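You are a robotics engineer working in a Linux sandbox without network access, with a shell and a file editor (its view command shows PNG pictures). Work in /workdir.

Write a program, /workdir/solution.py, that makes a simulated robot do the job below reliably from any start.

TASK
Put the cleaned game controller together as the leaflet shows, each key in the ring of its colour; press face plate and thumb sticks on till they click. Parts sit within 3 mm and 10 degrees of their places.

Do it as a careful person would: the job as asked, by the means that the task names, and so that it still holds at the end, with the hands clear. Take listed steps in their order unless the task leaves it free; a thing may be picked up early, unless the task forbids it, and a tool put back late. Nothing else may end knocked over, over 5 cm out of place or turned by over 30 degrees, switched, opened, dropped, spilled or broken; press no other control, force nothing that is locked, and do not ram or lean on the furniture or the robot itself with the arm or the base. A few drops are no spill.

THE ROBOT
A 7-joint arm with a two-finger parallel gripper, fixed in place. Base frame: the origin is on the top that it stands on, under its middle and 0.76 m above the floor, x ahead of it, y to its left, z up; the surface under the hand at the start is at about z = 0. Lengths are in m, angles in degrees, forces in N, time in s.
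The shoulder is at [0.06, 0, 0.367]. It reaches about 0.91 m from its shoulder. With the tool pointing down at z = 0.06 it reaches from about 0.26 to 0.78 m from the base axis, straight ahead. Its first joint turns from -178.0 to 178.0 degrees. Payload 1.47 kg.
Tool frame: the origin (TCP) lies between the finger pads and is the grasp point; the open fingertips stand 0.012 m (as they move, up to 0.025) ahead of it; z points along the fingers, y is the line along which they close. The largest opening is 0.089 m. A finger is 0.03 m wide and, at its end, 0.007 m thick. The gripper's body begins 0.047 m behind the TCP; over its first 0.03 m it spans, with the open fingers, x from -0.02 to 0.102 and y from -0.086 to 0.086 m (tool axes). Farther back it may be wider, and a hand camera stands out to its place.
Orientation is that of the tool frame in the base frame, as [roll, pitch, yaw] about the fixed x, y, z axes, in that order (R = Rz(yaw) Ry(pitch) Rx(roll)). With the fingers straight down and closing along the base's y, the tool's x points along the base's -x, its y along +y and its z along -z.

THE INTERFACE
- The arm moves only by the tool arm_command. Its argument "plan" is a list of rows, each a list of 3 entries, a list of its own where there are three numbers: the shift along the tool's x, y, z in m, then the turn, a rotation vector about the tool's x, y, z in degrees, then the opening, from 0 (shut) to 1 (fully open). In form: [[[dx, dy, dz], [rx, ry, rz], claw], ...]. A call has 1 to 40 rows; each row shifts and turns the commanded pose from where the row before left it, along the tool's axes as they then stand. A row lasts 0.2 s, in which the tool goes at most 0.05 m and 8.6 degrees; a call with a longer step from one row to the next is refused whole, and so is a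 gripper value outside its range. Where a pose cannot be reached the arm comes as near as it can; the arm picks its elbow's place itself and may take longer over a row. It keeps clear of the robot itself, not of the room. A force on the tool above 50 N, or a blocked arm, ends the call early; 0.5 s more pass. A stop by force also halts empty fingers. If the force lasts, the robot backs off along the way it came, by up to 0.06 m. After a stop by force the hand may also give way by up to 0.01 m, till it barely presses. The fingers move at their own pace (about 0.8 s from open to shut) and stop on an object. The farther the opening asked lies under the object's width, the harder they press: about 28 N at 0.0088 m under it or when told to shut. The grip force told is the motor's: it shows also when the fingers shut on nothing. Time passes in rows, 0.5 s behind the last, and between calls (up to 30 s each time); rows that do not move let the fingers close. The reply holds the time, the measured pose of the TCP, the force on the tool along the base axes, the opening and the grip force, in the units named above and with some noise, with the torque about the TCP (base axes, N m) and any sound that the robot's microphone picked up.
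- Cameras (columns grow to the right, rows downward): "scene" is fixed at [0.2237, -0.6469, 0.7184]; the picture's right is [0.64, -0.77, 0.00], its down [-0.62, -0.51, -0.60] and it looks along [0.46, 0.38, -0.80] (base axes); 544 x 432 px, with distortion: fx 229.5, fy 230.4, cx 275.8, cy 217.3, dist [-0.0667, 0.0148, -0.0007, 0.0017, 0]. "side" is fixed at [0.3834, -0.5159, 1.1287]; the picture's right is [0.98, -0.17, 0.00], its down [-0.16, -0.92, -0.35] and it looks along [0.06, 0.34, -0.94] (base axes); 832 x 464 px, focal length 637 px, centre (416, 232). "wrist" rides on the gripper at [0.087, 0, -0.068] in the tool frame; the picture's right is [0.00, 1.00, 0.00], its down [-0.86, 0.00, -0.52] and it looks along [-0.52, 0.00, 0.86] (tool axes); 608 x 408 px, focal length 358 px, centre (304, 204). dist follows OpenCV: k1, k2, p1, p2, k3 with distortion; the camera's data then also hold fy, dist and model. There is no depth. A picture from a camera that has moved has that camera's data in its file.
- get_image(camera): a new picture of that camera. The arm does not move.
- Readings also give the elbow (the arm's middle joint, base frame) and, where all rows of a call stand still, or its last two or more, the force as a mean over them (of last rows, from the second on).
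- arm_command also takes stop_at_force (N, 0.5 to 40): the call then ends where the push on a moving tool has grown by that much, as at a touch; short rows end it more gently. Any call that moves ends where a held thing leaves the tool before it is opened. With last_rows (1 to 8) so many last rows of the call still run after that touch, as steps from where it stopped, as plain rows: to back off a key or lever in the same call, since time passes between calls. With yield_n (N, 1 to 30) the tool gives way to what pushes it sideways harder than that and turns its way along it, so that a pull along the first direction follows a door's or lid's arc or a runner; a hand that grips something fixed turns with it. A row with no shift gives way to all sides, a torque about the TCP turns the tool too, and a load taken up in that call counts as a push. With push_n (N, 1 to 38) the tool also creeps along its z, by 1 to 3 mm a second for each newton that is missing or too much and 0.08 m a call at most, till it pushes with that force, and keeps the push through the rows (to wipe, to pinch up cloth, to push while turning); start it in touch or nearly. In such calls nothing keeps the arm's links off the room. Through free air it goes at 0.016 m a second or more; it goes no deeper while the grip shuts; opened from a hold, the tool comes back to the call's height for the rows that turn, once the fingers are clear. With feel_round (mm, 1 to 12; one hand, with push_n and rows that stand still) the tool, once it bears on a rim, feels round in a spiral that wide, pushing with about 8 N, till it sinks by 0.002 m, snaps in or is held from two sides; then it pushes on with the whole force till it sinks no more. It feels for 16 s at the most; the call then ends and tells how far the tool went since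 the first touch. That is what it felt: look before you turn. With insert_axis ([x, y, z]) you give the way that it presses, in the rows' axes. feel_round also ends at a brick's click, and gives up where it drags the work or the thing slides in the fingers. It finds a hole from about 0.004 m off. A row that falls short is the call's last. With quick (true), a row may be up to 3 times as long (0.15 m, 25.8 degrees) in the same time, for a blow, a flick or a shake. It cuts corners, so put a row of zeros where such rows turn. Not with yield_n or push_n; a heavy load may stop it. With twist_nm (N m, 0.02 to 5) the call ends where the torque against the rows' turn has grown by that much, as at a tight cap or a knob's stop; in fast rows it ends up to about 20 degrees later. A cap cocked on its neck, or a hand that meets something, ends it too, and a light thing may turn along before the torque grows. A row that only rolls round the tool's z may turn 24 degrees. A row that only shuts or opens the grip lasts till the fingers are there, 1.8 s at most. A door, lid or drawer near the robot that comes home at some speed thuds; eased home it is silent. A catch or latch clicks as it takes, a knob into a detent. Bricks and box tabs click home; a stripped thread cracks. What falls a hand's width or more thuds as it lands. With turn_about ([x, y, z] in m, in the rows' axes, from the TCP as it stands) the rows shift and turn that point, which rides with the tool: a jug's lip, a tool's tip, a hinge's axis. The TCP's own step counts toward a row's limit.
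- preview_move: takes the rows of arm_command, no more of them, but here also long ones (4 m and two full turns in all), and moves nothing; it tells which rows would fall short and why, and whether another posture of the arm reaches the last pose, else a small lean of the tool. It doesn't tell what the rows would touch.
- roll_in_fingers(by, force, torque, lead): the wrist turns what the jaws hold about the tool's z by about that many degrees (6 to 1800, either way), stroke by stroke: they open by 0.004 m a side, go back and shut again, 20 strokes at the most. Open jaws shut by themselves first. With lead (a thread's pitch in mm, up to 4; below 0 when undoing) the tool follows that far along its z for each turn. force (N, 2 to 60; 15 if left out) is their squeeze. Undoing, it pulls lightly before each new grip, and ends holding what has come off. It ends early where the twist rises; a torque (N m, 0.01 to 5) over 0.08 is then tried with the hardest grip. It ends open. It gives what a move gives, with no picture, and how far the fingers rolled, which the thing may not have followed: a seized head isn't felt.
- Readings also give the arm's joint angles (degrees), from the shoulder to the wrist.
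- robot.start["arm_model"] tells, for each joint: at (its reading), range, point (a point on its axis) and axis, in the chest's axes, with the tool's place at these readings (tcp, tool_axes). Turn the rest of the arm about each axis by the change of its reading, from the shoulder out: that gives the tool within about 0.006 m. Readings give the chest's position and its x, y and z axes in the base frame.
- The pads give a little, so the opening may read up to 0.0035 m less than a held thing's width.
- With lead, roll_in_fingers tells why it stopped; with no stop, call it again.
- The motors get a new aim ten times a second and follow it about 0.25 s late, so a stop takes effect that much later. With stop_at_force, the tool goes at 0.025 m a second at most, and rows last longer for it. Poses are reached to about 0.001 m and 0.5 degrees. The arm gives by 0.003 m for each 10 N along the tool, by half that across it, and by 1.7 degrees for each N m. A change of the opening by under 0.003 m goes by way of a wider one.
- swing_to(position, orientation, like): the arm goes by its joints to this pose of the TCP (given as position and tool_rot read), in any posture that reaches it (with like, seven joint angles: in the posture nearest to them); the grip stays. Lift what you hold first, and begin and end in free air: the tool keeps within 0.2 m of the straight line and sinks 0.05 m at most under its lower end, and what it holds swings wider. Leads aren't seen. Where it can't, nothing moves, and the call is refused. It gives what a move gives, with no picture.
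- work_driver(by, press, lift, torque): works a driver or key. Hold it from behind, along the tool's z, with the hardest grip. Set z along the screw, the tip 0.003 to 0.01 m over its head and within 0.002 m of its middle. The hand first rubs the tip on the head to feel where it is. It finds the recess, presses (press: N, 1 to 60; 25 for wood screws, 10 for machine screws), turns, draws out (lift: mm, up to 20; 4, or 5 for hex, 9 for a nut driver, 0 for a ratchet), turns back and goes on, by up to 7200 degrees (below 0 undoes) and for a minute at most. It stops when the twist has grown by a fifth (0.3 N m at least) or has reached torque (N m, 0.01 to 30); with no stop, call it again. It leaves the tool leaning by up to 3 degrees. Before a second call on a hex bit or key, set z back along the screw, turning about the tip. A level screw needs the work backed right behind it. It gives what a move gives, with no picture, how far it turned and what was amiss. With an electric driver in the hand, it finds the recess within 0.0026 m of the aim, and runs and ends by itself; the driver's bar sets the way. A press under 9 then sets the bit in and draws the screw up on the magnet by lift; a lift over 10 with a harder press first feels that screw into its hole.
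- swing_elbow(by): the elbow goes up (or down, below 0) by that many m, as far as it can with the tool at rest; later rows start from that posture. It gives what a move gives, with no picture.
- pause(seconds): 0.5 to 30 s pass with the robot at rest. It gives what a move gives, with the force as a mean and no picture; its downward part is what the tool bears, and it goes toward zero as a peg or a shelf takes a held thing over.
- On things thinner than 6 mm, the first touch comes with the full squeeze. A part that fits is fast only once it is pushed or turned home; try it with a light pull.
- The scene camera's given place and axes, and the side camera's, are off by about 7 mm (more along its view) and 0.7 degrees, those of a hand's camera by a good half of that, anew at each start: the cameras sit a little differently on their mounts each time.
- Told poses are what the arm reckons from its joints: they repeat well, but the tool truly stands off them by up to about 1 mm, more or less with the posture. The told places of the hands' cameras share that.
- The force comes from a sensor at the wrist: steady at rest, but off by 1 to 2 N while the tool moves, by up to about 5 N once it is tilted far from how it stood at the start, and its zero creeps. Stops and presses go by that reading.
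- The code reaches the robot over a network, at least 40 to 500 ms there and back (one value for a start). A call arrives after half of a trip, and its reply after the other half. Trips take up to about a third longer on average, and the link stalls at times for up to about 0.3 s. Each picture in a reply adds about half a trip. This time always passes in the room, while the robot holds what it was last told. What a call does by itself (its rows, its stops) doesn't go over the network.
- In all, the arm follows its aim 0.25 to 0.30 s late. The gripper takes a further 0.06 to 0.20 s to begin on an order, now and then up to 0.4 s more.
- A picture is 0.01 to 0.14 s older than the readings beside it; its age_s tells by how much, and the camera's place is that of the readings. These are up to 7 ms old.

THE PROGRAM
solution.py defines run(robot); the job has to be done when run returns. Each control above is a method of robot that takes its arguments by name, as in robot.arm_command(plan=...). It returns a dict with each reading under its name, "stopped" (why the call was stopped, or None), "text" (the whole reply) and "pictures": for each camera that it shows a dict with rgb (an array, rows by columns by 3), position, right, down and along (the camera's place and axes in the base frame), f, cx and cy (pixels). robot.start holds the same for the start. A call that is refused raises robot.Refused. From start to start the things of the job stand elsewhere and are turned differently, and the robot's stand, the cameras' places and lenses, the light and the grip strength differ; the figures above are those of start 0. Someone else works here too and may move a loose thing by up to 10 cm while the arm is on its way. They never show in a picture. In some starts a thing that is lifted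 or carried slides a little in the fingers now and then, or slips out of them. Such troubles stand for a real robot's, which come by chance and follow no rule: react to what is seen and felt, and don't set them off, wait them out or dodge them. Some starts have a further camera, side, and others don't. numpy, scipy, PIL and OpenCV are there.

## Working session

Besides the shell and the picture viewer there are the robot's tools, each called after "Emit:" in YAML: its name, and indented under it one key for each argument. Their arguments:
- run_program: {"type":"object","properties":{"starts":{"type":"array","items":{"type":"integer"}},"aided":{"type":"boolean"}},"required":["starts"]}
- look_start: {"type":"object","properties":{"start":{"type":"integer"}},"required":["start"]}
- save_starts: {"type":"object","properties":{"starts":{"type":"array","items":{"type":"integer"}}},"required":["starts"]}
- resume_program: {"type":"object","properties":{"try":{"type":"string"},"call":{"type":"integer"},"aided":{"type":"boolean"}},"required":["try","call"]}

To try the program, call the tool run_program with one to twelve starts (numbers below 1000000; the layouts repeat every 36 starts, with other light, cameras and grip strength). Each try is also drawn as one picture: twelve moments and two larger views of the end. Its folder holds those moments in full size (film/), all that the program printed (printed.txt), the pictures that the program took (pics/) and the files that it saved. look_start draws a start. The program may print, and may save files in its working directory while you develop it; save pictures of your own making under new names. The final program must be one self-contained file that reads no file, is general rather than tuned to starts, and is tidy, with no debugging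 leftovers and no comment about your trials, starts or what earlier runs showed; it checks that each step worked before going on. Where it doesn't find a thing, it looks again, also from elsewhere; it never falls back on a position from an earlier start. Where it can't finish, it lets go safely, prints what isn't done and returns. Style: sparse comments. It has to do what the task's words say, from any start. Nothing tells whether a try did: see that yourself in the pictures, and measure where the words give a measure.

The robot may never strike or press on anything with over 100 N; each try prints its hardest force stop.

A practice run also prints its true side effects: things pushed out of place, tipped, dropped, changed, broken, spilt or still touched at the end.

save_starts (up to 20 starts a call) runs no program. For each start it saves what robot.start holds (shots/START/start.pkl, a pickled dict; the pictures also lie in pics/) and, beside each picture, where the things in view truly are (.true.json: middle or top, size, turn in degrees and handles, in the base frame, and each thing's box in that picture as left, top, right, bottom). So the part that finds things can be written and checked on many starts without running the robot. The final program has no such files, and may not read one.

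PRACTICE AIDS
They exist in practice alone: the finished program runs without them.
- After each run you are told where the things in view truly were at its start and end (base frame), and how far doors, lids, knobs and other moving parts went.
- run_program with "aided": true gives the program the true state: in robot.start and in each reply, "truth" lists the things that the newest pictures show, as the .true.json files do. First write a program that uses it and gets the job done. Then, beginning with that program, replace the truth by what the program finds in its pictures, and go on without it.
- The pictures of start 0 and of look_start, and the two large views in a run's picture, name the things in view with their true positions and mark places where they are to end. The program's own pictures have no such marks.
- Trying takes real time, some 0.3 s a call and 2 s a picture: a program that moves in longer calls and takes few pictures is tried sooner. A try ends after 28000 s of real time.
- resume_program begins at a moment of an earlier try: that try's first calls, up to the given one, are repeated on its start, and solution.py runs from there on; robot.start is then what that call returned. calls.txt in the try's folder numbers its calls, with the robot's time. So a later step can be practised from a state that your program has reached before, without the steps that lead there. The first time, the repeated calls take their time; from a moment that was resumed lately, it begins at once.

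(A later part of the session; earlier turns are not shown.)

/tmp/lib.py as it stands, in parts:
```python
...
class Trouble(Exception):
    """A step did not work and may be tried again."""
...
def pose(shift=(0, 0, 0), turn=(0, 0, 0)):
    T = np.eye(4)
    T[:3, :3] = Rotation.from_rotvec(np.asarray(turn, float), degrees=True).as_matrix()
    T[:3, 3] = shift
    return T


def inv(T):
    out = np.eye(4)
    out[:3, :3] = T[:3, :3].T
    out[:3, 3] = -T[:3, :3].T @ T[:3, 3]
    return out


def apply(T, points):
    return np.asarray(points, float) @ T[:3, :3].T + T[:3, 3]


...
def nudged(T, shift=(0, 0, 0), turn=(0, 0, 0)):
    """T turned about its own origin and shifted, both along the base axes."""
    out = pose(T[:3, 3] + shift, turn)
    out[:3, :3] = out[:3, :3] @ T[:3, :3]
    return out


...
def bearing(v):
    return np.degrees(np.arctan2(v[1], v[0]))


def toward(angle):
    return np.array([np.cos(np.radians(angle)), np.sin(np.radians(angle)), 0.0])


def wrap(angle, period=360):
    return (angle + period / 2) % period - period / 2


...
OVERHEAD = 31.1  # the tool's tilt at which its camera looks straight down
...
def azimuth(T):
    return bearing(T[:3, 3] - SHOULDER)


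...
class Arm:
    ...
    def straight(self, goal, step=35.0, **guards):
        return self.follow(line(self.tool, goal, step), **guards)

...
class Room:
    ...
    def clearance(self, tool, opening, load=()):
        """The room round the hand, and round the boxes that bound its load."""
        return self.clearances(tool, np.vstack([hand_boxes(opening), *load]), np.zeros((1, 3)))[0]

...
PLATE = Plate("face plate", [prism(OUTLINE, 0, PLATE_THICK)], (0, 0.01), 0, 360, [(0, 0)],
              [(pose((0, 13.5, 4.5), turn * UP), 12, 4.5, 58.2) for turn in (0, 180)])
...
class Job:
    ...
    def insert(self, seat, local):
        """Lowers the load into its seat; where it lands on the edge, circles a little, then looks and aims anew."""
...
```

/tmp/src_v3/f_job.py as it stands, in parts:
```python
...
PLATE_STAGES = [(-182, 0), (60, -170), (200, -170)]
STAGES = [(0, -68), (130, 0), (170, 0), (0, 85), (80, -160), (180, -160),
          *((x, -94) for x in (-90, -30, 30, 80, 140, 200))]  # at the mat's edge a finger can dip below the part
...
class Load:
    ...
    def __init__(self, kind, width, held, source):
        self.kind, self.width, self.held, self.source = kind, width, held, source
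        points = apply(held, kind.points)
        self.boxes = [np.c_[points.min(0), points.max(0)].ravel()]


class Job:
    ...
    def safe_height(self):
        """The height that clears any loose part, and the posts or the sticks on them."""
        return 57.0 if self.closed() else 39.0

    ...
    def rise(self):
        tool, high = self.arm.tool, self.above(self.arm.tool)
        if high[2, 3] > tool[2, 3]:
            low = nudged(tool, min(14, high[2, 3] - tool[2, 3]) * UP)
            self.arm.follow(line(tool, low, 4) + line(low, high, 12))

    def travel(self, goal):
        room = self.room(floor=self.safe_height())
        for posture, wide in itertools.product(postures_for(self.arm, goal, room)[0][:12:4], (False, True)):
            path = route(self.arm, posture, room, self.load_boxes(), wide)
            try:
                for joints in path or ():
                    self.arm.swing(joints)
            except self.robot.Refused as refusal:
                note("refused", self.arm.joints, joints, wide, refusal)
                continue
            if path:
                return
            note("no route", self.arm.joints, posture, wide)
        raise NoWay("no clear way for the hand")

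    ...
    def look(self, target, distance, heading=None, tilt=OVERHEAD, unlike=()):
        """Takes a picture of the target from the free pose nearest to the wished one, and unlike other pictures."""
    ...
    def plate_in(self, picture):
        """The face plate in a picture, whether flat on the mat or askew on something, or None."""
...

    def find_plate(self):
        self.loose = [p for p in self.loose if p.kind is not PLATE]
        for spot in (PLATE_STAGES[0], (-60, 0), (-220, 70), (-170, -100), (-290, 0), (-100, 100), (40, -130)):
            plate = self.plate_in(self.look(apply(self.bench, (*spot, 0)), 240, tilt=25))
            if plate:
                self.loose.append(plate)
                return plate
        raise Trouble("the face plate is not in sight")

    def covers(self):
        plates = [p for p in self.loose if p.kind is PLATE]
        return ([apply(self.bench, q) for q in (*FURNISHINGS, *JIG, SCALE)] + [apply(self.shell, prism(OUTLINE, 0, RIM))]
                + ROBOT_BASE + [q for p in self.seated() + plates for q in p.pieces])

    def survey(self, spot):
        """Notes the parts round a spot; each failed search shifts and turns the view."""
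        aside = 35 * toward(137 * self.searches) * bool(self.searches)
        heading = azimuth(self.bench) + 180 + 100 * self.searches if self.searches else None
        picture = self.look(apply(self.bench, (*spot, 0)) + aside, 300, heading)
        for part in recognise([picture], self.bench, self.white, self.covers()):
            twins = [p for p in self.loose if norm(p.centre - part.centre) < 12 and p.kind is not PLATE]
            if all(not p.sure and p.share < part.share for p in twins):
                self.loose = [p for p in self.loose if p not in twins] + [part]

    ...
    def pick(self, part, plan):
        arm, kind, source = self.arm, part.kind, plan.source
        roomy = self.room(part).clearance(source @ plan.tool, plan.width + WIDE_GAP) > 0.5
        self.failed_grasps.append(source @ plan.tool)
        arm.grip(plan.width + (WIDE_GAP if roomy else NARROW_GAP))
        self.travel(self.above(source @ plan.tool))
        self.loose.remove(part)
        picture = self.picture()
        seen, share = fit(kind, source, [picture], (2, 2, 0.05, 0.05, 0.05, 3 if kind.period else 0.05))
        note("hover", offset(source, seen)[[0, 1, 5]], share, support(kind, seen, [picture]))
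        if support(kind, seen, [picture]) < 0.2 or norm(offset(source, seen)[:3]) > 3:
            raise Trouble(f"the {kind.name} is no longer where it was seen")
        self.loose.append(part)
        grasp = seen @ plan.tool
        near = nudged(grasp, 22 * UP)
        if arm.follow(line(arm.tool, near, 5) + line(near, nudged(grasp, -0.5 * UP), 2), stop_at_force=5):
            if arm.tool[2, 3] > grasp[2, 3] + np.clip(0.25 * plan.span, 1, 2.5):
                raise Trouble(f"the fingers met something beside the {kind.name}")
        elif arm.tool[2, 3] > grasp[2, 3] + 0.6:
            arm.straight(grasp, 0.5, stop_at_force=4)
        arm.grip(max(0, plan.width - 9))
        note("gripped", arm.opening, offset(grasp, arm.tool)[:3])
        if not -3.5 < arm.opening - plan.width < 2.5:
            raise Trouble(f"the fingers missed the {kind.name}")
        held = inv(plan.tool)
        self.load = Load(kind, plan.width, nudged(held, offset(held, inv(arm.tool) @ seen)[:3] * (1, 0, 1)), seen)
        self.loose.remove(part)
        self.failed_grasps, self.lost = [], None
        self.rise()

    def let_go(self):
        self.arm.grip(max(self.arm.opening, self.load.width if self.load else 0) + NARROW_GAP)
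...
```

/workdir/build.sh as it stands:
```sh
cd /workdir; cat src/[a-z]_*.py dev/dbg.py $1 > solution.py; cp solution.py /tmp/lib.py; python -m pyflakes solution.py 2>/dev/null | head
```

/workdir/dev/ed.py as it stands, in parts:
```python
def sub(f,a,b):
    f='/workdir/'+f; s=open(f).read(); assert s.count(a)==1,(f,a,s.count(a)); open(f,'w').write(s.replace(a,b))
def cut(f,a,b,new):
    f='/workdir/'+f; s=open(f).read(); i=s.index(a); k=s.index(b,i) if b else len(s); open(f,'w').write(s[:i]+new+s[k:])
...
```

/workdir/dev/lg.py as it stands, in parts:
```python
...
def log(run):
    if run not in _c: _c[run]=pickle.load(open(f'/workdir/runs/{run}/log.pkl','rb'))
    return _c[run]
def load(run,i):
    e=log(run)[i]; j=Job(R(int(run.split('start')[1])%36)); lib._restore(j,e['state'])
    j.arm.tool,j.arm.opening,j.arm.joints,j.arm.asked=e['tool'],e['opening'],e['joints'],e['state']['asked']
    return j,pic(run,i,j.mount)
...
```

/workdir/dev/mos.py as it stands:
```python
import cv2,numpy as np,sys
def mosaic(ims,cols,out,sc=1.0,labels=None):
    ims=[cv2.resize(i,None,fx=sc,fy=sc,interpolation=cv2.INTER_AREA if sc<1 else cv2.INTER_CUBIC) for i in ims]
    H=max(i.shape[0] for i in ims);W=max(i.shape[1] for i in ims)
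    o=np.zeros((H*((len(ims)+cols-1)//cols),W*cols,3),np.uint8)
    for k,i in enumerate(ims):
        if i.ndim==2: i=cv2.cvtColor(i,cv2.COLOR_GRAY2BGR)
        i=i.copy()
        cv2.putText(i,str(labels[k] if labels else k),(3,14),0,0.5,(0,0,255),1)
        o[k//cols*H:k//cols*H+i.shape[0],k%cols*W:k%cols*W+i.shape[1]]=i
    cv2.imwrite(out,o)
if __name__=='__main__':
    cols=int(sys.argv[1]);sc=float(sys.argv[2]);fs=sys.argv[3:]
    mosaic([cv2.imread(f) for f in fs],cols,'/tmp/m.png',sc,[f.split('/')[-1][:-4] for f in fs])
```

View /tmp/m.png

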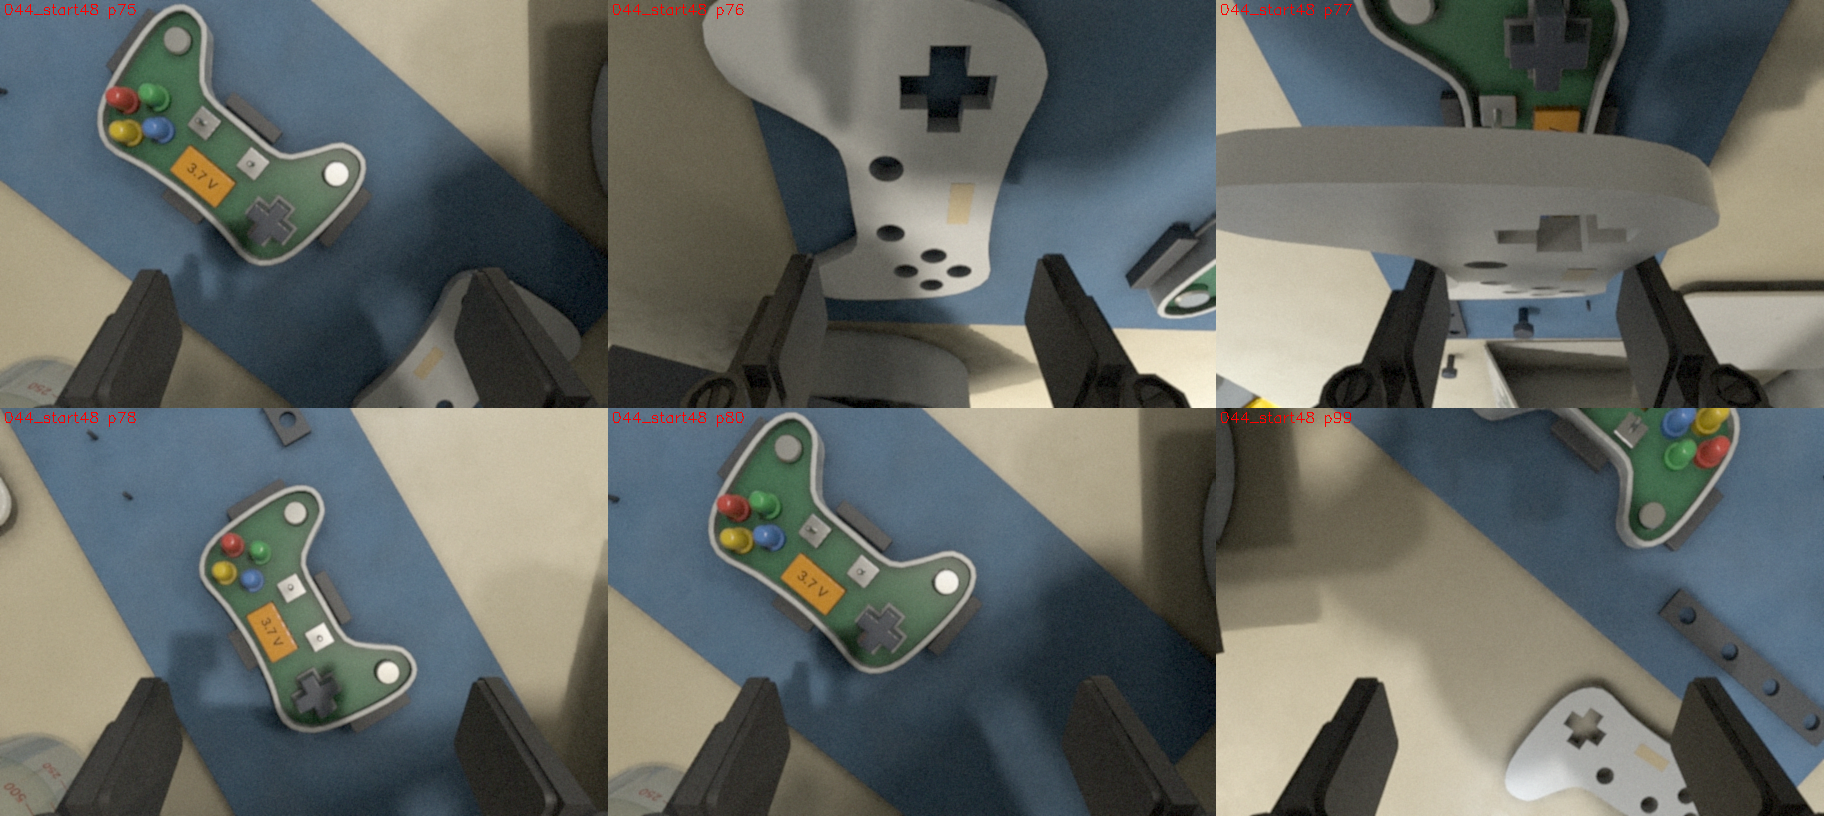

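```bash
cd /workdir; cat > /tmp/t.py <<'E'
from lg import *
j,p=load('044_start48',76)
pl=[q for q in j.loose if q.kind is PLATE]
print(pl, j.load)
j,p=load('044_start48',77)
src=j.load.source; pts=apply(src,PLATE.solid); print('plate x range in base',pts[:,0].min(),pts[:,0].max(), 'y',pts[pts[:,0].argmin()])
E
cd dev; python /tmp/t.py; cd ..; grep -n -B6 -A6 TROUBLE runs/044_start46/notes.txt | cut -c1-160;  grep -n -B4 -A10 TROUBLE runs/044_start55/notes.txt | cut -c1-160
cat > dev/ends.py <<'E'
import sys,glob,cv2,numpy as np,pickle
sys.path.insert(0,'/workdir/dev')
from mos import mosaic
ims,ls=[],[]
for r in sys.argv[1:]:
    for d in sorted(glob.glob(f'/workdir/runs/{r}*')):
        L=pickle.load(open(d+'/log.pkl','rb'))
        for e in L[-2:]:
            ims.append(np.uint8(255*(cv2.imdecode(e['png'],1)[...,::-1]/255)**0.7)); ls.append(d.split('/')[-1])
mosaic(ims,4,'/tmp/m.png',0.8,ls)
E
python dev/ends.py 044
```

```text
1-  23 p6 rings [3.2 0.6 2.4 2.3]
2-  27 p8 plate [-128.7 128.5  5.5  0.2  -0.1  0.0] 0.96
3-  60 p14 found battery [236.0 -18.2  5.7] 0.14 0.88
4-  60 p14 hold [ 0.1 0.0 28.0] -8.00 35.80 6.88 14.84
5-  66 p15 hover [ 0.3 0.1 -0.3] 0.82 0.87
6-  72 p15 gripped 26.70 [-0.0 0.1 -0.9]
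7:  72 p15 TROUBLE the fingers missed the battery
8-  88 p17 found battery [172.4 -21.1  6.5] 0.22 0.90
9-  88 p17 hold [-2.0 0.0 28.0] 0.00 35.80 6.06 10.29
10-  95 p18 hover [ 0.1 -0.2 0.1] 0.96 0.89
11- 101 p18 gripped 35.90 [-0.0 -0.2 -0.2]
12- 106 p19 in hand [ 0.8 -0.8 4.3] 0.86
13- 106 p19 shell [-0.3 0.0 0.1 -0.0] 0.93
16- 150 p23 found motor [196.2 65.9  6.9] 0.03 0.64
17- 150 p23 hold [ 0.0 0.0 26.3] 0.00 16 2.32 26.92
18- 166 p24 hover [ 0.0 0.3 -0.0] 0.81 0.56
19- 171 p24 gripped 16.10 [ 0.1 -0.3 -1.0]
20: 175 p24 TROUBLE the held thing left the tool; the commanded pose is now the measured one
21- 185 p25 changes []
22- 196 p27 found motor [261.4 104.1  6.9] 0.06 0.53
23- 196 p27 restage motor 0.06 0.00 [ 1.5 0.0 26.3] 2.35 [ 0.0 85.0 6.5] 45.89 45.89
24- 212 p28 hover [ 0.4 -0.1 -0.0] 0.92 0.60
25- 218 p28 gripped 16.10 [-0.6 -1.0 -0.5]
26- 242 p30 found motor [-0.9 85.5 6.0] 0.05 0.69
27- 242 p30 hold [ 0.0 0.0 26.3] 0.00 16 2.32 26.93
28- 250 p31 hover [ 0.4 -0.0 -0.0] 0.82 0.55
29- 255 p31 gripped 16.10 [ 0.1 0.1 -1.1]
30- 263 p32 in hand [ 0.1 -0.2 0.2] 0.91Traceback (most recent call last):
  File "/tmp/t.py", line 1, in <module>
    from lg import *
ModuleNotFoundError: No module named 'lg'
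```

View /tmp/m.png

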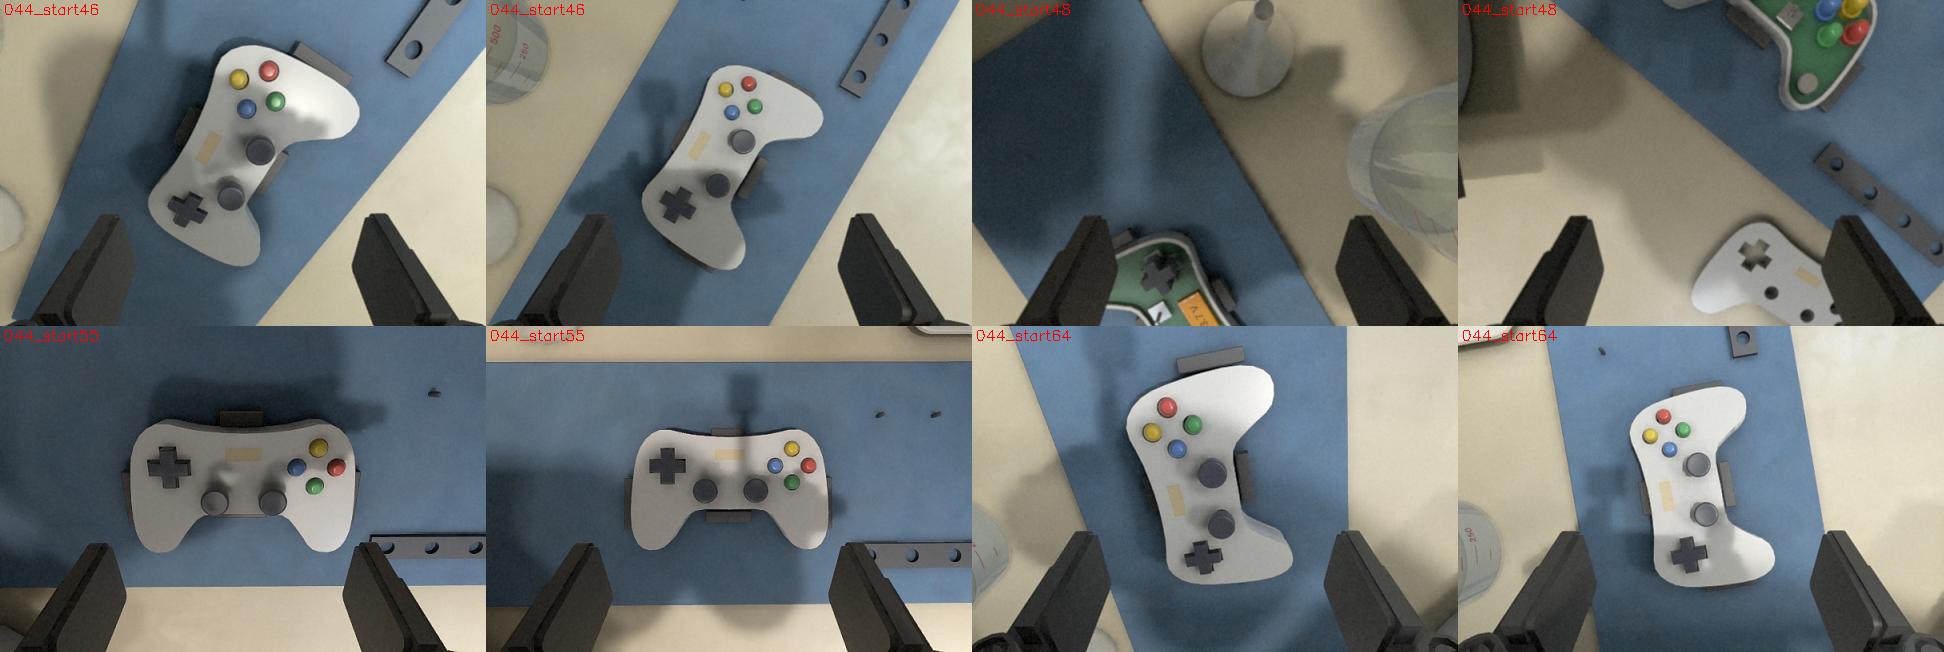

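```bash
cd /workdir/dev; PYTHONPATH=. python /tmp/t.py; cat t_reach.py; cat t_plan.py | head -40
```

```text
from lg import *
M=pickle.load(open('matposes.pkl','rb')); lib.note=lambda *a: None
import itertools
for s in map(int,sys.argv[1:]):
    r=R(s); j=Job(r); j.picture=lambda:None; j.bench=j.shell=M[s]@pose((0,-6,0)); j.seats=lib.SEATS; t=time.time(); out=[]; least=[99]
    sw=j.arm.swing
    def swing(q):
        h=j.room().headroom(j.arm.chain.links(np.linspace(j.arm.joints,q,15))).min(1); least.append(h[1:].min()); sw(q)
    j.arm.swing=swing; j.arm.grip=lambda o:None
    todo=[((0,0,0),280,None,20)]+[((0,0,18),d,azimuth(M[s])+h,tl) for h,d,tl in [(70, 230, OVERHEAD), (80, 160, 0), (150, 160, 0), (220, 160, 0), (290, 160, 0), (290, 190, 25)]]
    todo+=[((0,0,18),240,None,OVERHEAD),((-182,0,0),240,None,25)]+[((*xy,0),300,None,OVERHEAD) for xy in SURVEY+WIDER_SURVEY]+[((*xy,0),150,None,25) for xy in ((260,80),(350,-100),(0,-250),(116,192))]
    for p,d,h,tl in todo:
        try: j.look(apply(j.bench,p),d,h,tl)
        except Trouble as e: out.append(f'look{p}:{str(e)[:9]}')
    costs=[]
    for seat in j.seats:
        src=j.bench@pose((-182,0,0) if seat.kind is PLATE else (190,0,0))@seat.kind.rests[0]
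        plan=Carry(j.arm,seat.kind,src,STRAIGHT_HOLDS,j.room()).to([(j.shell@seat.at(seat.release),0)],j.room())
        if not plan: out.append('noplan '+seat.kind.name); continue
        costs.append(round(plan.cost))
        try:
            j.arm.opening=j.arm.asked=plan.width+10; j.travel(j.above(plan.source@plan.tool)); j.load=Load(seat.kind,plan.width,inv(plan.tool),src); j.travel(j.above(plan.goal@plan.tool))
        except Trouble as e: out.append(seat.kind.name+':'+str(e)[:9])
        j.load=None; j.filled.append(seat)
    print(s,costs,'min',round(least[1]),np.round(np.sort(least[2:])[:3]).tolist(),out,round(time.time()-t),flush=True)
import sys; sys.path[:0]=['/tmp','/workdir/dev']
from lib import *
import pickle,time
M=pickle.load(open('/workdir/dev/matposes.pkl','rb'))
np.set_printoptions(suppress=True,precision=0,linewidth=200)
class R:
    class Refused(Exception): pass
    def __init__(s,n): s.start=pickle.load(open(f'/workdir/shots/{n}/start.pkl','rb')); s.n=0; s.mx=np.zeros(7)
    def swing_to(s,position,orientation,like):
        s.n+=1; s.mx=np.maximum(s.mx,np.abs(like)); return {'position':position,'tool_rot':orientation,'joint angles':like,'width':0.0888,'stopped':None}
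for s in [] if __name__!="__main__" else map(int,sys.argv[1:]) if sys.argv[1:] else range(36):
    r=R(s); j=Job(r); j.picture=lambda:None; j.bench=j.shell=M[s]; t=time.time(); out=[]
    todo=[((0,0,0),280,None,20)]+[((0,0,18),d,azimuth(M[s])+h,tl) for h,d,tl in [(70, 230, OVERHEAD), (80, 160, 0), (150, 160, 0), (190, 170, 25), (230, 160, 0), (300, 160, 0)]]
    todo+=[((*xy,0),300,None,OVERHEAD) for xy in ((-140,10),(20,-170),(240,-170),(190,40))]+[((*xy,0),150,None,25) for xy in ((-182,0),(260,80),(350,-100),(0,-250),(116,192),(-200,-80))]
    for p,d,h,tl in todo:
        n=r.n
        try: j.look(apply(M[s],p),d,h,tl); out.append('%d/%d'%(r.n-n,np.degrees(np.arctan2(j.arm.tool[2,0],-j.arm.tool[2,2]))+.5))
        except Trouble as e: out.append(str(e))
    print(s,' '.join(out),round(time.time()-t,1),r.mx)Traceback (most recent call last):
  File "/tmp/t.py", line 1, in <module>
    from lg import *
  File "/workdir/dev/lg.py", line 3, in <module>
    from lib import *
  File "/tmp/lib.py", line 10, in <module>
    import cv2
ModuleNotFoundError: No module named 'cv2'
```

```bash
cd /workdir/dev; cp /tmp/t.py t_tmp.py; python t_tmp.py; cat > t_tmp.py <<'E'
from lg import *
import json
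# where does the plate lie in all layouts, relative to the robot's overhanging base?
for s in range(36):
    best=None
    for f in glob.glob(f'/workdir/shots/{s}/pics/*.true.json'):
        d=json.load(open(f))
        for t in (d if isinstance(d,list) else d.get('things',d.get('truth',[]))):
            if t['name']=='face plate': best=t
    if best is None: print(s,'not in view'); continue
    T=pose(np.array(best['middle'])*1000,(0,0,best.get('turn',best.get('turned'))))
    p=apply(T,PLATE.solid); gap=np.maximum(np.abs(p[:,0])-142,np.abs(p[:,1]-30)-172).min()
    print(s,T[:3,3],best.get('turn'),'gap to overhang %.0f'%gap)
E
python t_tmp.py
```

```text
[] None
plate x range in base 130.1489045020166 287.09629995657383 y [130.1 142.2   6.6]Traceback (most recent call last):
  File "/workdir/dev/t_tmp.py", line 11, in <module>
    T=pose(np.array(best['middle'])*1000,(0,0,best.get('turn',best.get('turned'))))
                    ~~~~^^^^^^^^^^
KeyError: 'middle'
```

```bash
cd /workdir/dev; python - <<'E'
import json,glob
f=glob.glob('/workdir/shots/12/pics/*.true.json')
for g in f:
    d=json.load(open(g)); print(g,type(d)); print([t for t in d if 'plate' in t['name']])
E
```

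```text
/workdir/shots/12/pics/000_wrist.true.json <class 'dict'>Traceback (most recent call last):
  File "<stdin>", line 4, in <module>
TypeError: string indices must be integers, not 'str'
```

```bash
cd /workdir/dev; python - <<'E'
import json,glob
f=glob.glob('/workdir/shots/12/pics/*.true.json')
for g in f:
    d=json.load(open(g)); print(g,list(d)); print([t for t in d['things'] if 'plate' in t['name']])
E
```

```text
/workdir/shots/12/pics/000_wrist.true.json ['time_s', 'things']
[{'name': 'face plate', 'centre': [0.212, 0.164, 0.011], 'size': [0.159, 0.097, 0.009], 'yaw': -132.0, 'tilt': 0, 'foot_top_z': [0.006, 0.015]}]
/workdir/shots/12/pics/000_side.true.json ['time_s', 'things']
[{'name': 'face plate', 'centre': [0.212, 0.164, 0.011], 'size': [0.159, 0.097, 0.009], 'yaw': -132.0, 'tilt': 0, 'foot_top_z': [0.006, 0.015], 'box': [167, 118, 233, 200]}]
/workdir/shots/12/pics/000_scene.true.json ['time_s', 'things']
[{'name': 'face plate', 'centre': [0.212, 0.164, 0.011], 'size': [0.159, 0.097, 0.009], 'yaw': -132.0, 'tilt': 0, 'foot_top_z': [0.006, 0.015], 'box': [240, 171, 286, 199]}]
```

```bash
cd /workdir/dev; cat > t_tmp.py <<'E'
from lg import *
import json
M=pickle.load(open('matposes.pkl','rb')); out={}
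for s in range(36):
    best=None
    for f in glob.glob(f'/workdir/shots/{s}/pics/*.true.json'):
        for t in json.load(open(f))['things']:
            if t['name']=='face plate': best=t
    if best is None: print(s,'not in view'); continue
    T=pose(np.array(best['centre'])*1000,(0,0,best['yaw'])); out[s]=T
    p=apply(T,PLATE.solid); gap=np.maximum(np.abs(p[:,0])-142,np.abs(p[:,1]-30)-172).min()
    B=M[s]@pose((0,-6,0))
    print(s,T[:3,3],apply(inv(B),T[:3,3]),round(wrap(best['yaw']-bearing(B[:3,0]))),best['tilt'],'gap to overhang %.0f'%gap)
pickle.dump(out,open('plates.pkl','wb'))
E
python t_tmp.py
```

```text
0 [220. 117.  11.] [-182.2    5.3    5. ] 0 0 gap to overhang -5
1 [362.  46.  11.] [-181.6    5.5    5. ] 0 0 gap to overhang 137
2 [362.  46.  11.] [-181.6    5.5    5. ] 0 0 gap to overhang 137
3 not in view
4 not in view
5 not in view
6 [307. 103.  11.] [-160.8    6.9    5. ] -90 0 gap to overhang 82
7 not in view
8 [326.  82.  11.] [-182.5    5.5    5. ] 0 0 gap to overhang 101
9 not in view
10 not in view
11 not in view
12 [212. 164.  11.] [-221.1   32.9    5. ] -87 0 gap to overhang -12
13 [256.  82.  11.] [-182.    6.    5.] 0 0 gap to overhang 31
14 [291. 117.  11.] [-182.     5.5    5. ] 0 0 gap to overhang 66
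15 not in view
16 not in view
17 [220. 117.  11.] [-182.2    5.3    5. ] 0 0 gap to overhang -5
18 [239. -73.  11.] [-182.    6.    5.] 0 0 gap to overhang 49
19 [256.  82.  11.] [-182.    6.    5.] 0 0 gap to overhang 31
20 not in view
21 [326.  82.  11.] [-182.5    5.5    5. ] 0 0 gap to overhang 101
22 not in view
23 not in view
24 [326.  11.  11.] [-182.3    5.3    5. ] 0 0 gap to overhang 101
25 not in view
26 [362.  47.  11.] [-182.3    6.2    5. ] 0 0 gap to overhang 137
27 [256. 153.  11.] [-182.2    6.2    5. ] 0 0 gap to overhang 31
28 [256. 153.  11.] [-182.2    6.2    5. ] 0 0 gap to overhang 31
29 [256.  11.  11.] [-181.8    5.8    5. ] 0 0 gap to overhang 31
30 not in view
31 [326.  82.  11.] [-182.5    5.5    5. ] 0 0 gap to overhang 101
32 not in view
33 [256.  82.  11.] [-182.    6.    5.] 0 0 gap to overhang 31
34 [362.  46.  11.] [-181.6    5.5    5. ] 0 0 gap to overhang 137
35 [256.  11.  11.] [-181.8    5.8    5. ] 0 0 gap to overhang 31
```

```bash
cd /workdir; cat dev/ed.py; cat > /tmp/e.py <<'E'
import sys; sys.path.insert(0,'/workdir/dev')
from ed import *
sub(J,'''        points = apply(held, kind.points)
        self.boxes = [np.c_[points.min(0), points.max(0)].ravel()]
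''','''        points = apply(held, kind.solid)
        slices = np.round(points[:, 0] / 12)
        self.boxes = [np.c_[p.min(0), p.max(0)].ravel() for p in (points[slices == k] for k in np.unique(slices))]
''')
sub(J,'''    def travel(self, goal):
''','''    def back_out(self):
        """Takes a raised load out from under anything that overhangs it."""
        room, tool = self.room(floor=self.safe_height()), self.arm.tool

        def gap(shift):
            return min(7, room.clearance(nudged(tool, shift), self.arm.opening, self.load.boxes))

        if gap(0) < 2:
            shifts = [way * toward(angle) for way in (0, 15, 30, 45, 60) for angle in range(0, 360, 45)]
            self.arm.straight(nudged(tool, max(shifts, key=gap)), 5, stop_at_force=4)

    def travel(self, goal):
''')
sub(J,'''        self.failed_grasps, self.lost = [], None
        self.rise()
''','''        self.failed_grasps, self.lost = [], None
        self.rise()
        self.back_out()
''')
cut(J,'    def find_plate(self):','    def covers(self):','''    def scan(self, point, distance, tilt=OVERHEAD):
        """Takes a picture in a search; each failed search shifts and turns the view."""
        if not self.searches:
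            return self.look(point, distance, tilt=tilt)
        heading = azimuth(self.bench) + 180 + 100 * self.searches
        return self.look(point + 35 * toward(137 * self.searches), distance, heading, tilt)

    def find_plate(self):
        last_seen = [p.centre for p in self.loose if p.kind is PLATE]
        self.loose = [p for p in self.loose if p.kind is not PLATE]
        for point in last_seen + [apply(self.bench, (*spot, 0)) for spot in PLATE_STAGES + PLATE_SURVEY]:
            with contextlib.suppress(NoWay):
                plate = self.plate_in(self.scan(point, 240, 25))
                if plate:
                    self.loose.append(plate)
                    self.searches = 0
                    return plate
        self.searches += 1
        raise Trouble("the face plate is not in sight")

''')
sub(J,'''        """Notes the parts round a spot; each failed search shifts and turns the view."""
        aside = 35 * toward(137 * self.searches) * bool(self.searches)
        heading = azimuth(self.bench) + 180 + 100 * self.searches if self.searches else None
        picture = self.look(apply(self.bench, (*spot, 0)) + aside, 300, heading)
''','''        """Notes the parts round a spot."""
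        picture = self.scan(apply(self.bench, (*spot, 0)), 300)
''')
sub(J,'''STAGES = [(0, -68)''','''PLATE_SURVEY = [(-70, -110), (-60, 0), (-170, -100), (-290, 0), (-220, 90), (-80, 110), (80, 110), (170, 0),
                (110, -90), (320, -130), (130, -270)]
STAGES = [(0, -68)''')
E
python /tmp/e.py; sh build.sh; grep -n "PLATE_S" src/f_job.py; sed -n '/def scan/,/def covers/p' src/f_job.py
```

```text
def sub(f,a,b):
    f='/workdir/'+f; s=open(f).read(); assert s.count(a)==1,(f,a,s.count(a)); open(f,'w').write(s.replace(a,b))
def cut(f,a,b,new):
    f='/workdir/'+f; s=open(f).read(); i=s.index(a); k=s.index(b,i) if b else len(s); open(f,'w').write(s[:i]+new+s[k:])
A,B,C,P,H,J,D='src/a_core.py','src/b_vision.py','src/c_things.py','src/d_parts.py','src/e_holds.py','src/f_job.py','dev/dbg.py'
7:PLATE_STAGES = [(-182, 0), (60, -170), (200, -170)]
8:PLATE_SURVEY = [(-70, -110), (-60, 0), (-170, -100), (-290, 0), (-220, 90), (-80, 110), (80, 110), (170, 0),
265:        for point in last_seen + [apply(self.bench, (*spot, 0)) for spot in PLATE_STAGES + PLATE_SURVEY]:
389:        for spot in apply(self.bench, level(np.array(PLATE_STAGES if kind is PLATE else STAGES), 0)):
    def scan(self, point, distance, tilt=OVERHEAD):
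        """Takes a picture in a search; each failed search shifts and turns the view."""
        if not self.searches:
            return self.look(point, distance, tilt=tilt)
        heading = azimuth(self.bench) + 180 + 100 * self.searches
        return self.look(point + 35 * toward(137 * self.searches), distance, heading, tilt)

    def find_plate(self):
        last_seen = [p.centre for p in self.loose if p.kind is PLATE]
        self.loose = [p for p in self.loose if p.kind is not PLATE]
        for point in last_seen + [apply(self.bench, (*spot, 0)) for spot in PLATE_STAGES + PLATE_SURVEY]:
            with contextlib.suppress(NoWay):
                plate = self.plate_in(self.scan(point, 240, 25))
                if plate:
                    self.loose.append(plate)
                    self.searches = 0
                    return plate
        self.searches += 1
        raise Trouble("the face plate is not in sight")

    def covers(self):
```

Emit:
run_program:
  starts: [84,54,57,65,70,71]

```text
start 84: the program ran to its end; ended at 708 s after 354 calls; force stops 0; side effects: none; picture: runs/045_start84/film.png
truly, at the start (base frame, m): rumble motor middle [0.396, -0.307, 0.007], turned 85.0 degrees; rumble motor middle [0.211, -0.204, 0.007], turned 77.0 degrees; orange battery middle [0.259, -0.263, 0.007], turned -38.0 degrees; yellow push key middle [0.481, -0.274, 0.01], turned 125.0 degrees; red push key middle [0.273, -0.182, 0.01], turned 85.0 degrees; green push key middle [0.556, -0.078, 0.016], turned 73.0 degrees; blue push key middle [0.425, -0.256, 0.006], turned -48.0 degrees; cross key middle [0.533, -0.182, 0.016], turned -169.0 degrees; face plate middle [0.212, 0.164, 0.011], turned -132.0 degrees; thumb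 stick middle [0.497, -0.146, 0.018], turned -59.0 degrees; thumb stick middle [0.526, -0.297, 0.012], turned 62.0 degrees; right bench drawer middle [0.451, -0.383, -0.127], slid to 0.0 (shut 0.0, open 0.31); controller shell middle [0.349, -0.011, 0.022], turned -45.0 degrees; blue work mat middle [0.354, -0.007, 0.008], turned -45.0 degrees; controller leaflet middle [0.742, -0.318, 0.133], turned -45.0 degrees
truly, at the end (base frame, m): 
truly, parts that move: right bench drawer slides from 0 (shut) to 310 (open) mm: 0 at the start, 0 to 0 on the way, 0 at the end; kitchen scale tare button slides from 0 (shut) to 2 (open) mm: -0 at the start, -0 to -0 on the way, -0 at the end; left bench drawer slides from 0 (shut) to 310 (open) mm: 0 at the start, 0 to 0 on the way, 0 at the end
filled 11 clicks 3 cpu 108

start 54: the program ran to its end; ended at 627 s after 325 calls; force stops 0; side effects: none; picture: runs/045_start54/film.png
truly, at the start (base frame, m): rumble motor middle [0.211, -0.448, 0.013], turned -146.0 degrees; rumble motor middle [0.245, -0.496, 0.013], turned -10.0 degrees; orange battery middle [0.084, -0.472, 0.007], turned 170.0 degrees; yellow push key middle [0.241, -0.465, 0.016], turned 162.0 degrees; red push key middle [0.06, -0.518, 0.01], turned 19.0 degrees; green push key middle [0.342, -0.52, 0.016], turned -136.0 degrees; blue push key middle [0.079, -0.405, 0.01], turned 97.0 degrees; cross key middle [0.307, -0.49, 0.016], turned -90.0 degrees; face plate middle [0.239, -0.073, 0.011], turned -90.0 degrees; thumb stick middle [0.085, -0.293, 0.012], turned -112.0 degrees; thumb stick middle [0.164, -0.482, 0.018], turned -140.0 degrees; controller shell middle [0.239, -0.255, 0.022], turned -90.0 degrees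; blue work mat middle [0.245, -0.255, 0.008], turned -90.0 degrees
truly, at the end (base frame, m): rumble motor middle [0.209, -0.318, 0.017], turned 123.0 degrees; rumble motor middle [0.207, -0.194, 0.017], turned -171.0 degrees; orange battery middle [0.263, -0.255, 0.017], turned -89.0 degrees; yellow push key middle [0.271, -0.305, 0.028], turned 105.0 degrees; red push key middle [0.258, -0.319, 0.028], turned -141.0 degrees; green push key middle [0.342, -0.52, 0.016], turned -136.0 degrees; blue push key middle [0.257, -0.292, 0.028], turned 67.0 degrees; cross key middle [0.256, -0.205, 0.028], turned 91.0 degrees; face plate middle [0.239, -0.073, 0.011], turned -90.0 degrees; thumb stick middle [0.085, -0.293, 0.012], turned -112.0 degrees; thumb stick middle [0.164, -0.482, 0.018], turned -140.0 degrees; kitchen scale tare button middle [0.399, -0.555, 0.019], slid to -0.0 (shut 0.0, open 0.002); kitchen scale middle [0.485, -0.5, 0.009], turned -90.0 degrees; controller shell middle [0.237, -0.256, 0.022], turned -89.0 degrees; blue work mat middle [0.245, -0.255, 0.008], turned -90.0 degrees; controller leaflet middle [0.299, -0.75, 0.133], turned -90.0 degrees
truly, parts that move: right bench drawer slides from 0 (shut) to 310 (open) mm: 0 at the start, 0 to 0 on the way, 0 at the end; kitchen scale tare button slides from 0 (shut) to 2 (open) mm: -0 at the start, -0 to -0 on the way, -0 at the end
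the held thing left the tool; the commanded pose is now the me
the cross key has slid in the fingers
no free pose for the hand
no free pose for the hand
no free pose for the hand
no free pose for the hand
no free pose for the hand
no free pose for the hand
no free pose for the hand
no free pose for the hand
Stopped: no free pose for the hand. Not in place: green key, face plate, thumb stick, thumb stick.
filled 7 clicks 0 cpu 103

start 57: the program ran to its end; ended at 558 s after 325 calls; force stops 0; side effects: none; picture: runs/045_start57/film.png
truly, at the start (base frame, m): 
truly, at the end (base frame, m): 
truly, parts that move: kitchen scale tare button slides from 0 (shut) to 2 (open) mm: -0 at the start, -0 to -0 on the way, -0 at the end
the yellow key has slid in the fingers
filled 11 clicks 3 cpu 78

start 65: the program ran to its end; ended at 304 s after 159 calls; force stops 0; side effects: none; picture: runs/045_start65/film.png
truly, at the start (base frame, m): 
truly, at the end (base frame, m): 
truly, parts that move: right bench drawer slides from 0 (shut) to 310 (open) mm: 0 at the start, 0 to 0 on the way, 0 at the end; kitchen scale tare button slides from 0 (shut) to 2 (open) mm: -0 at the start, -0 to -0 on the way, -0 at the end
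the held thing left the tool; the commanded pose is now the me
the held thing left the tool; the commanded pose is now the me
no free pose for the hand
no free pose for the hand
no free pose for the hand
no free pose for the hand
no free pose for the hand
no free pose for the hand
no free pose for the hand
Stopped: no free pose for the hand. Not in place: motor, cross key, blue key, red key, yellow key, green key, face plate, thumb stick, thumb stick.
filled 2 clicks 0 cpu 73

start 70: the program ran to its end; ended at 745 s after 401 calls; force stops 0; side effects: none; picture: runs/045_start70/film.png
truly, at the start (base frame, m): 
truly, at the end (base frame, m): 
truly, parts that move: kitchen scale tare button slides from 0 (shut) to 2 (open) mm: -0 at the start, -0 to -0 on the way, -0 at the end
the cross key has slid in the fingers
the held thing left the tool; the commanded pose is now the me
filled 11 clicks 3 cpu 141

start 71: the program ran to its end; ended at 681 s after 378 calls; force stops 0; side effects: none; picture: runs/045_start71/film.png
truly, at the start (base frame, m): rumble motor middle [0.222, -0.057, 0.013], turned 26.0 degrees; rumble motor middle [0.283, -0.369, 0.007], turned -100.0 degrees; orange battery middle [0.514, -0.278, 0.013], turned 29.0 degrees; yellow push key middle [0.441, -0.344, 0.005], turned -49.0 degrees; red push key middle [0.274, -0.293, 0.01], turned -83.0 degrees; green push key middle [0.557, -0.233, 0.016], turned 47.0 degrees; blue push key middle [0.363, -0.378, 0.01], turned 65.0 degrees; cross key middle [0.613, -0.207, 0.016], turned -9.0 degrees; face plate middle [0.256, 0.011, 0.011], turned -45.0 degrees; thumb stick middle [0.391, -0.322, 0.012], turned 152.0 degrees; thumb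 stick middle [0.384, -0.417, 0.012], turned -8.0 degrees; controller shell middle [0.384, -0.118, 0.022], turned -45.0 degrees; blue work mat middle [0.389, -0.113, 0.008], turned -45.0 degrees; measuring jug middle [0.552, 0.057, 0.073], turned -35.0 degrees; kitchen scale tare button middle [0.71, -0.216, 0.019], slid to -0.0 (shut 0.0, open 0.002); kitchen scale middle [0.732, -0.117, 0.009], turned -45.0 degrees
truly, at the end (base frame, m): 
truly, parts that move: kitchen scale tare button slides from 0 (shut) to 2 (open) mm: -0 at the start, -0 to -0 on the way, -0 at the end; right bench drawer slides from 0 (shut) to 310 (open) mm: 0 at the start, 0 to 0 on the way, 0 at the end; left bench drawer slides from 0 (shut) to 310 (open) mm: 0 at the start, 0 to 0 on the way, 0 at the end
the held thing left the tool; the commanded pose is now the me
filled 11 clicks 3 cpu 92
```

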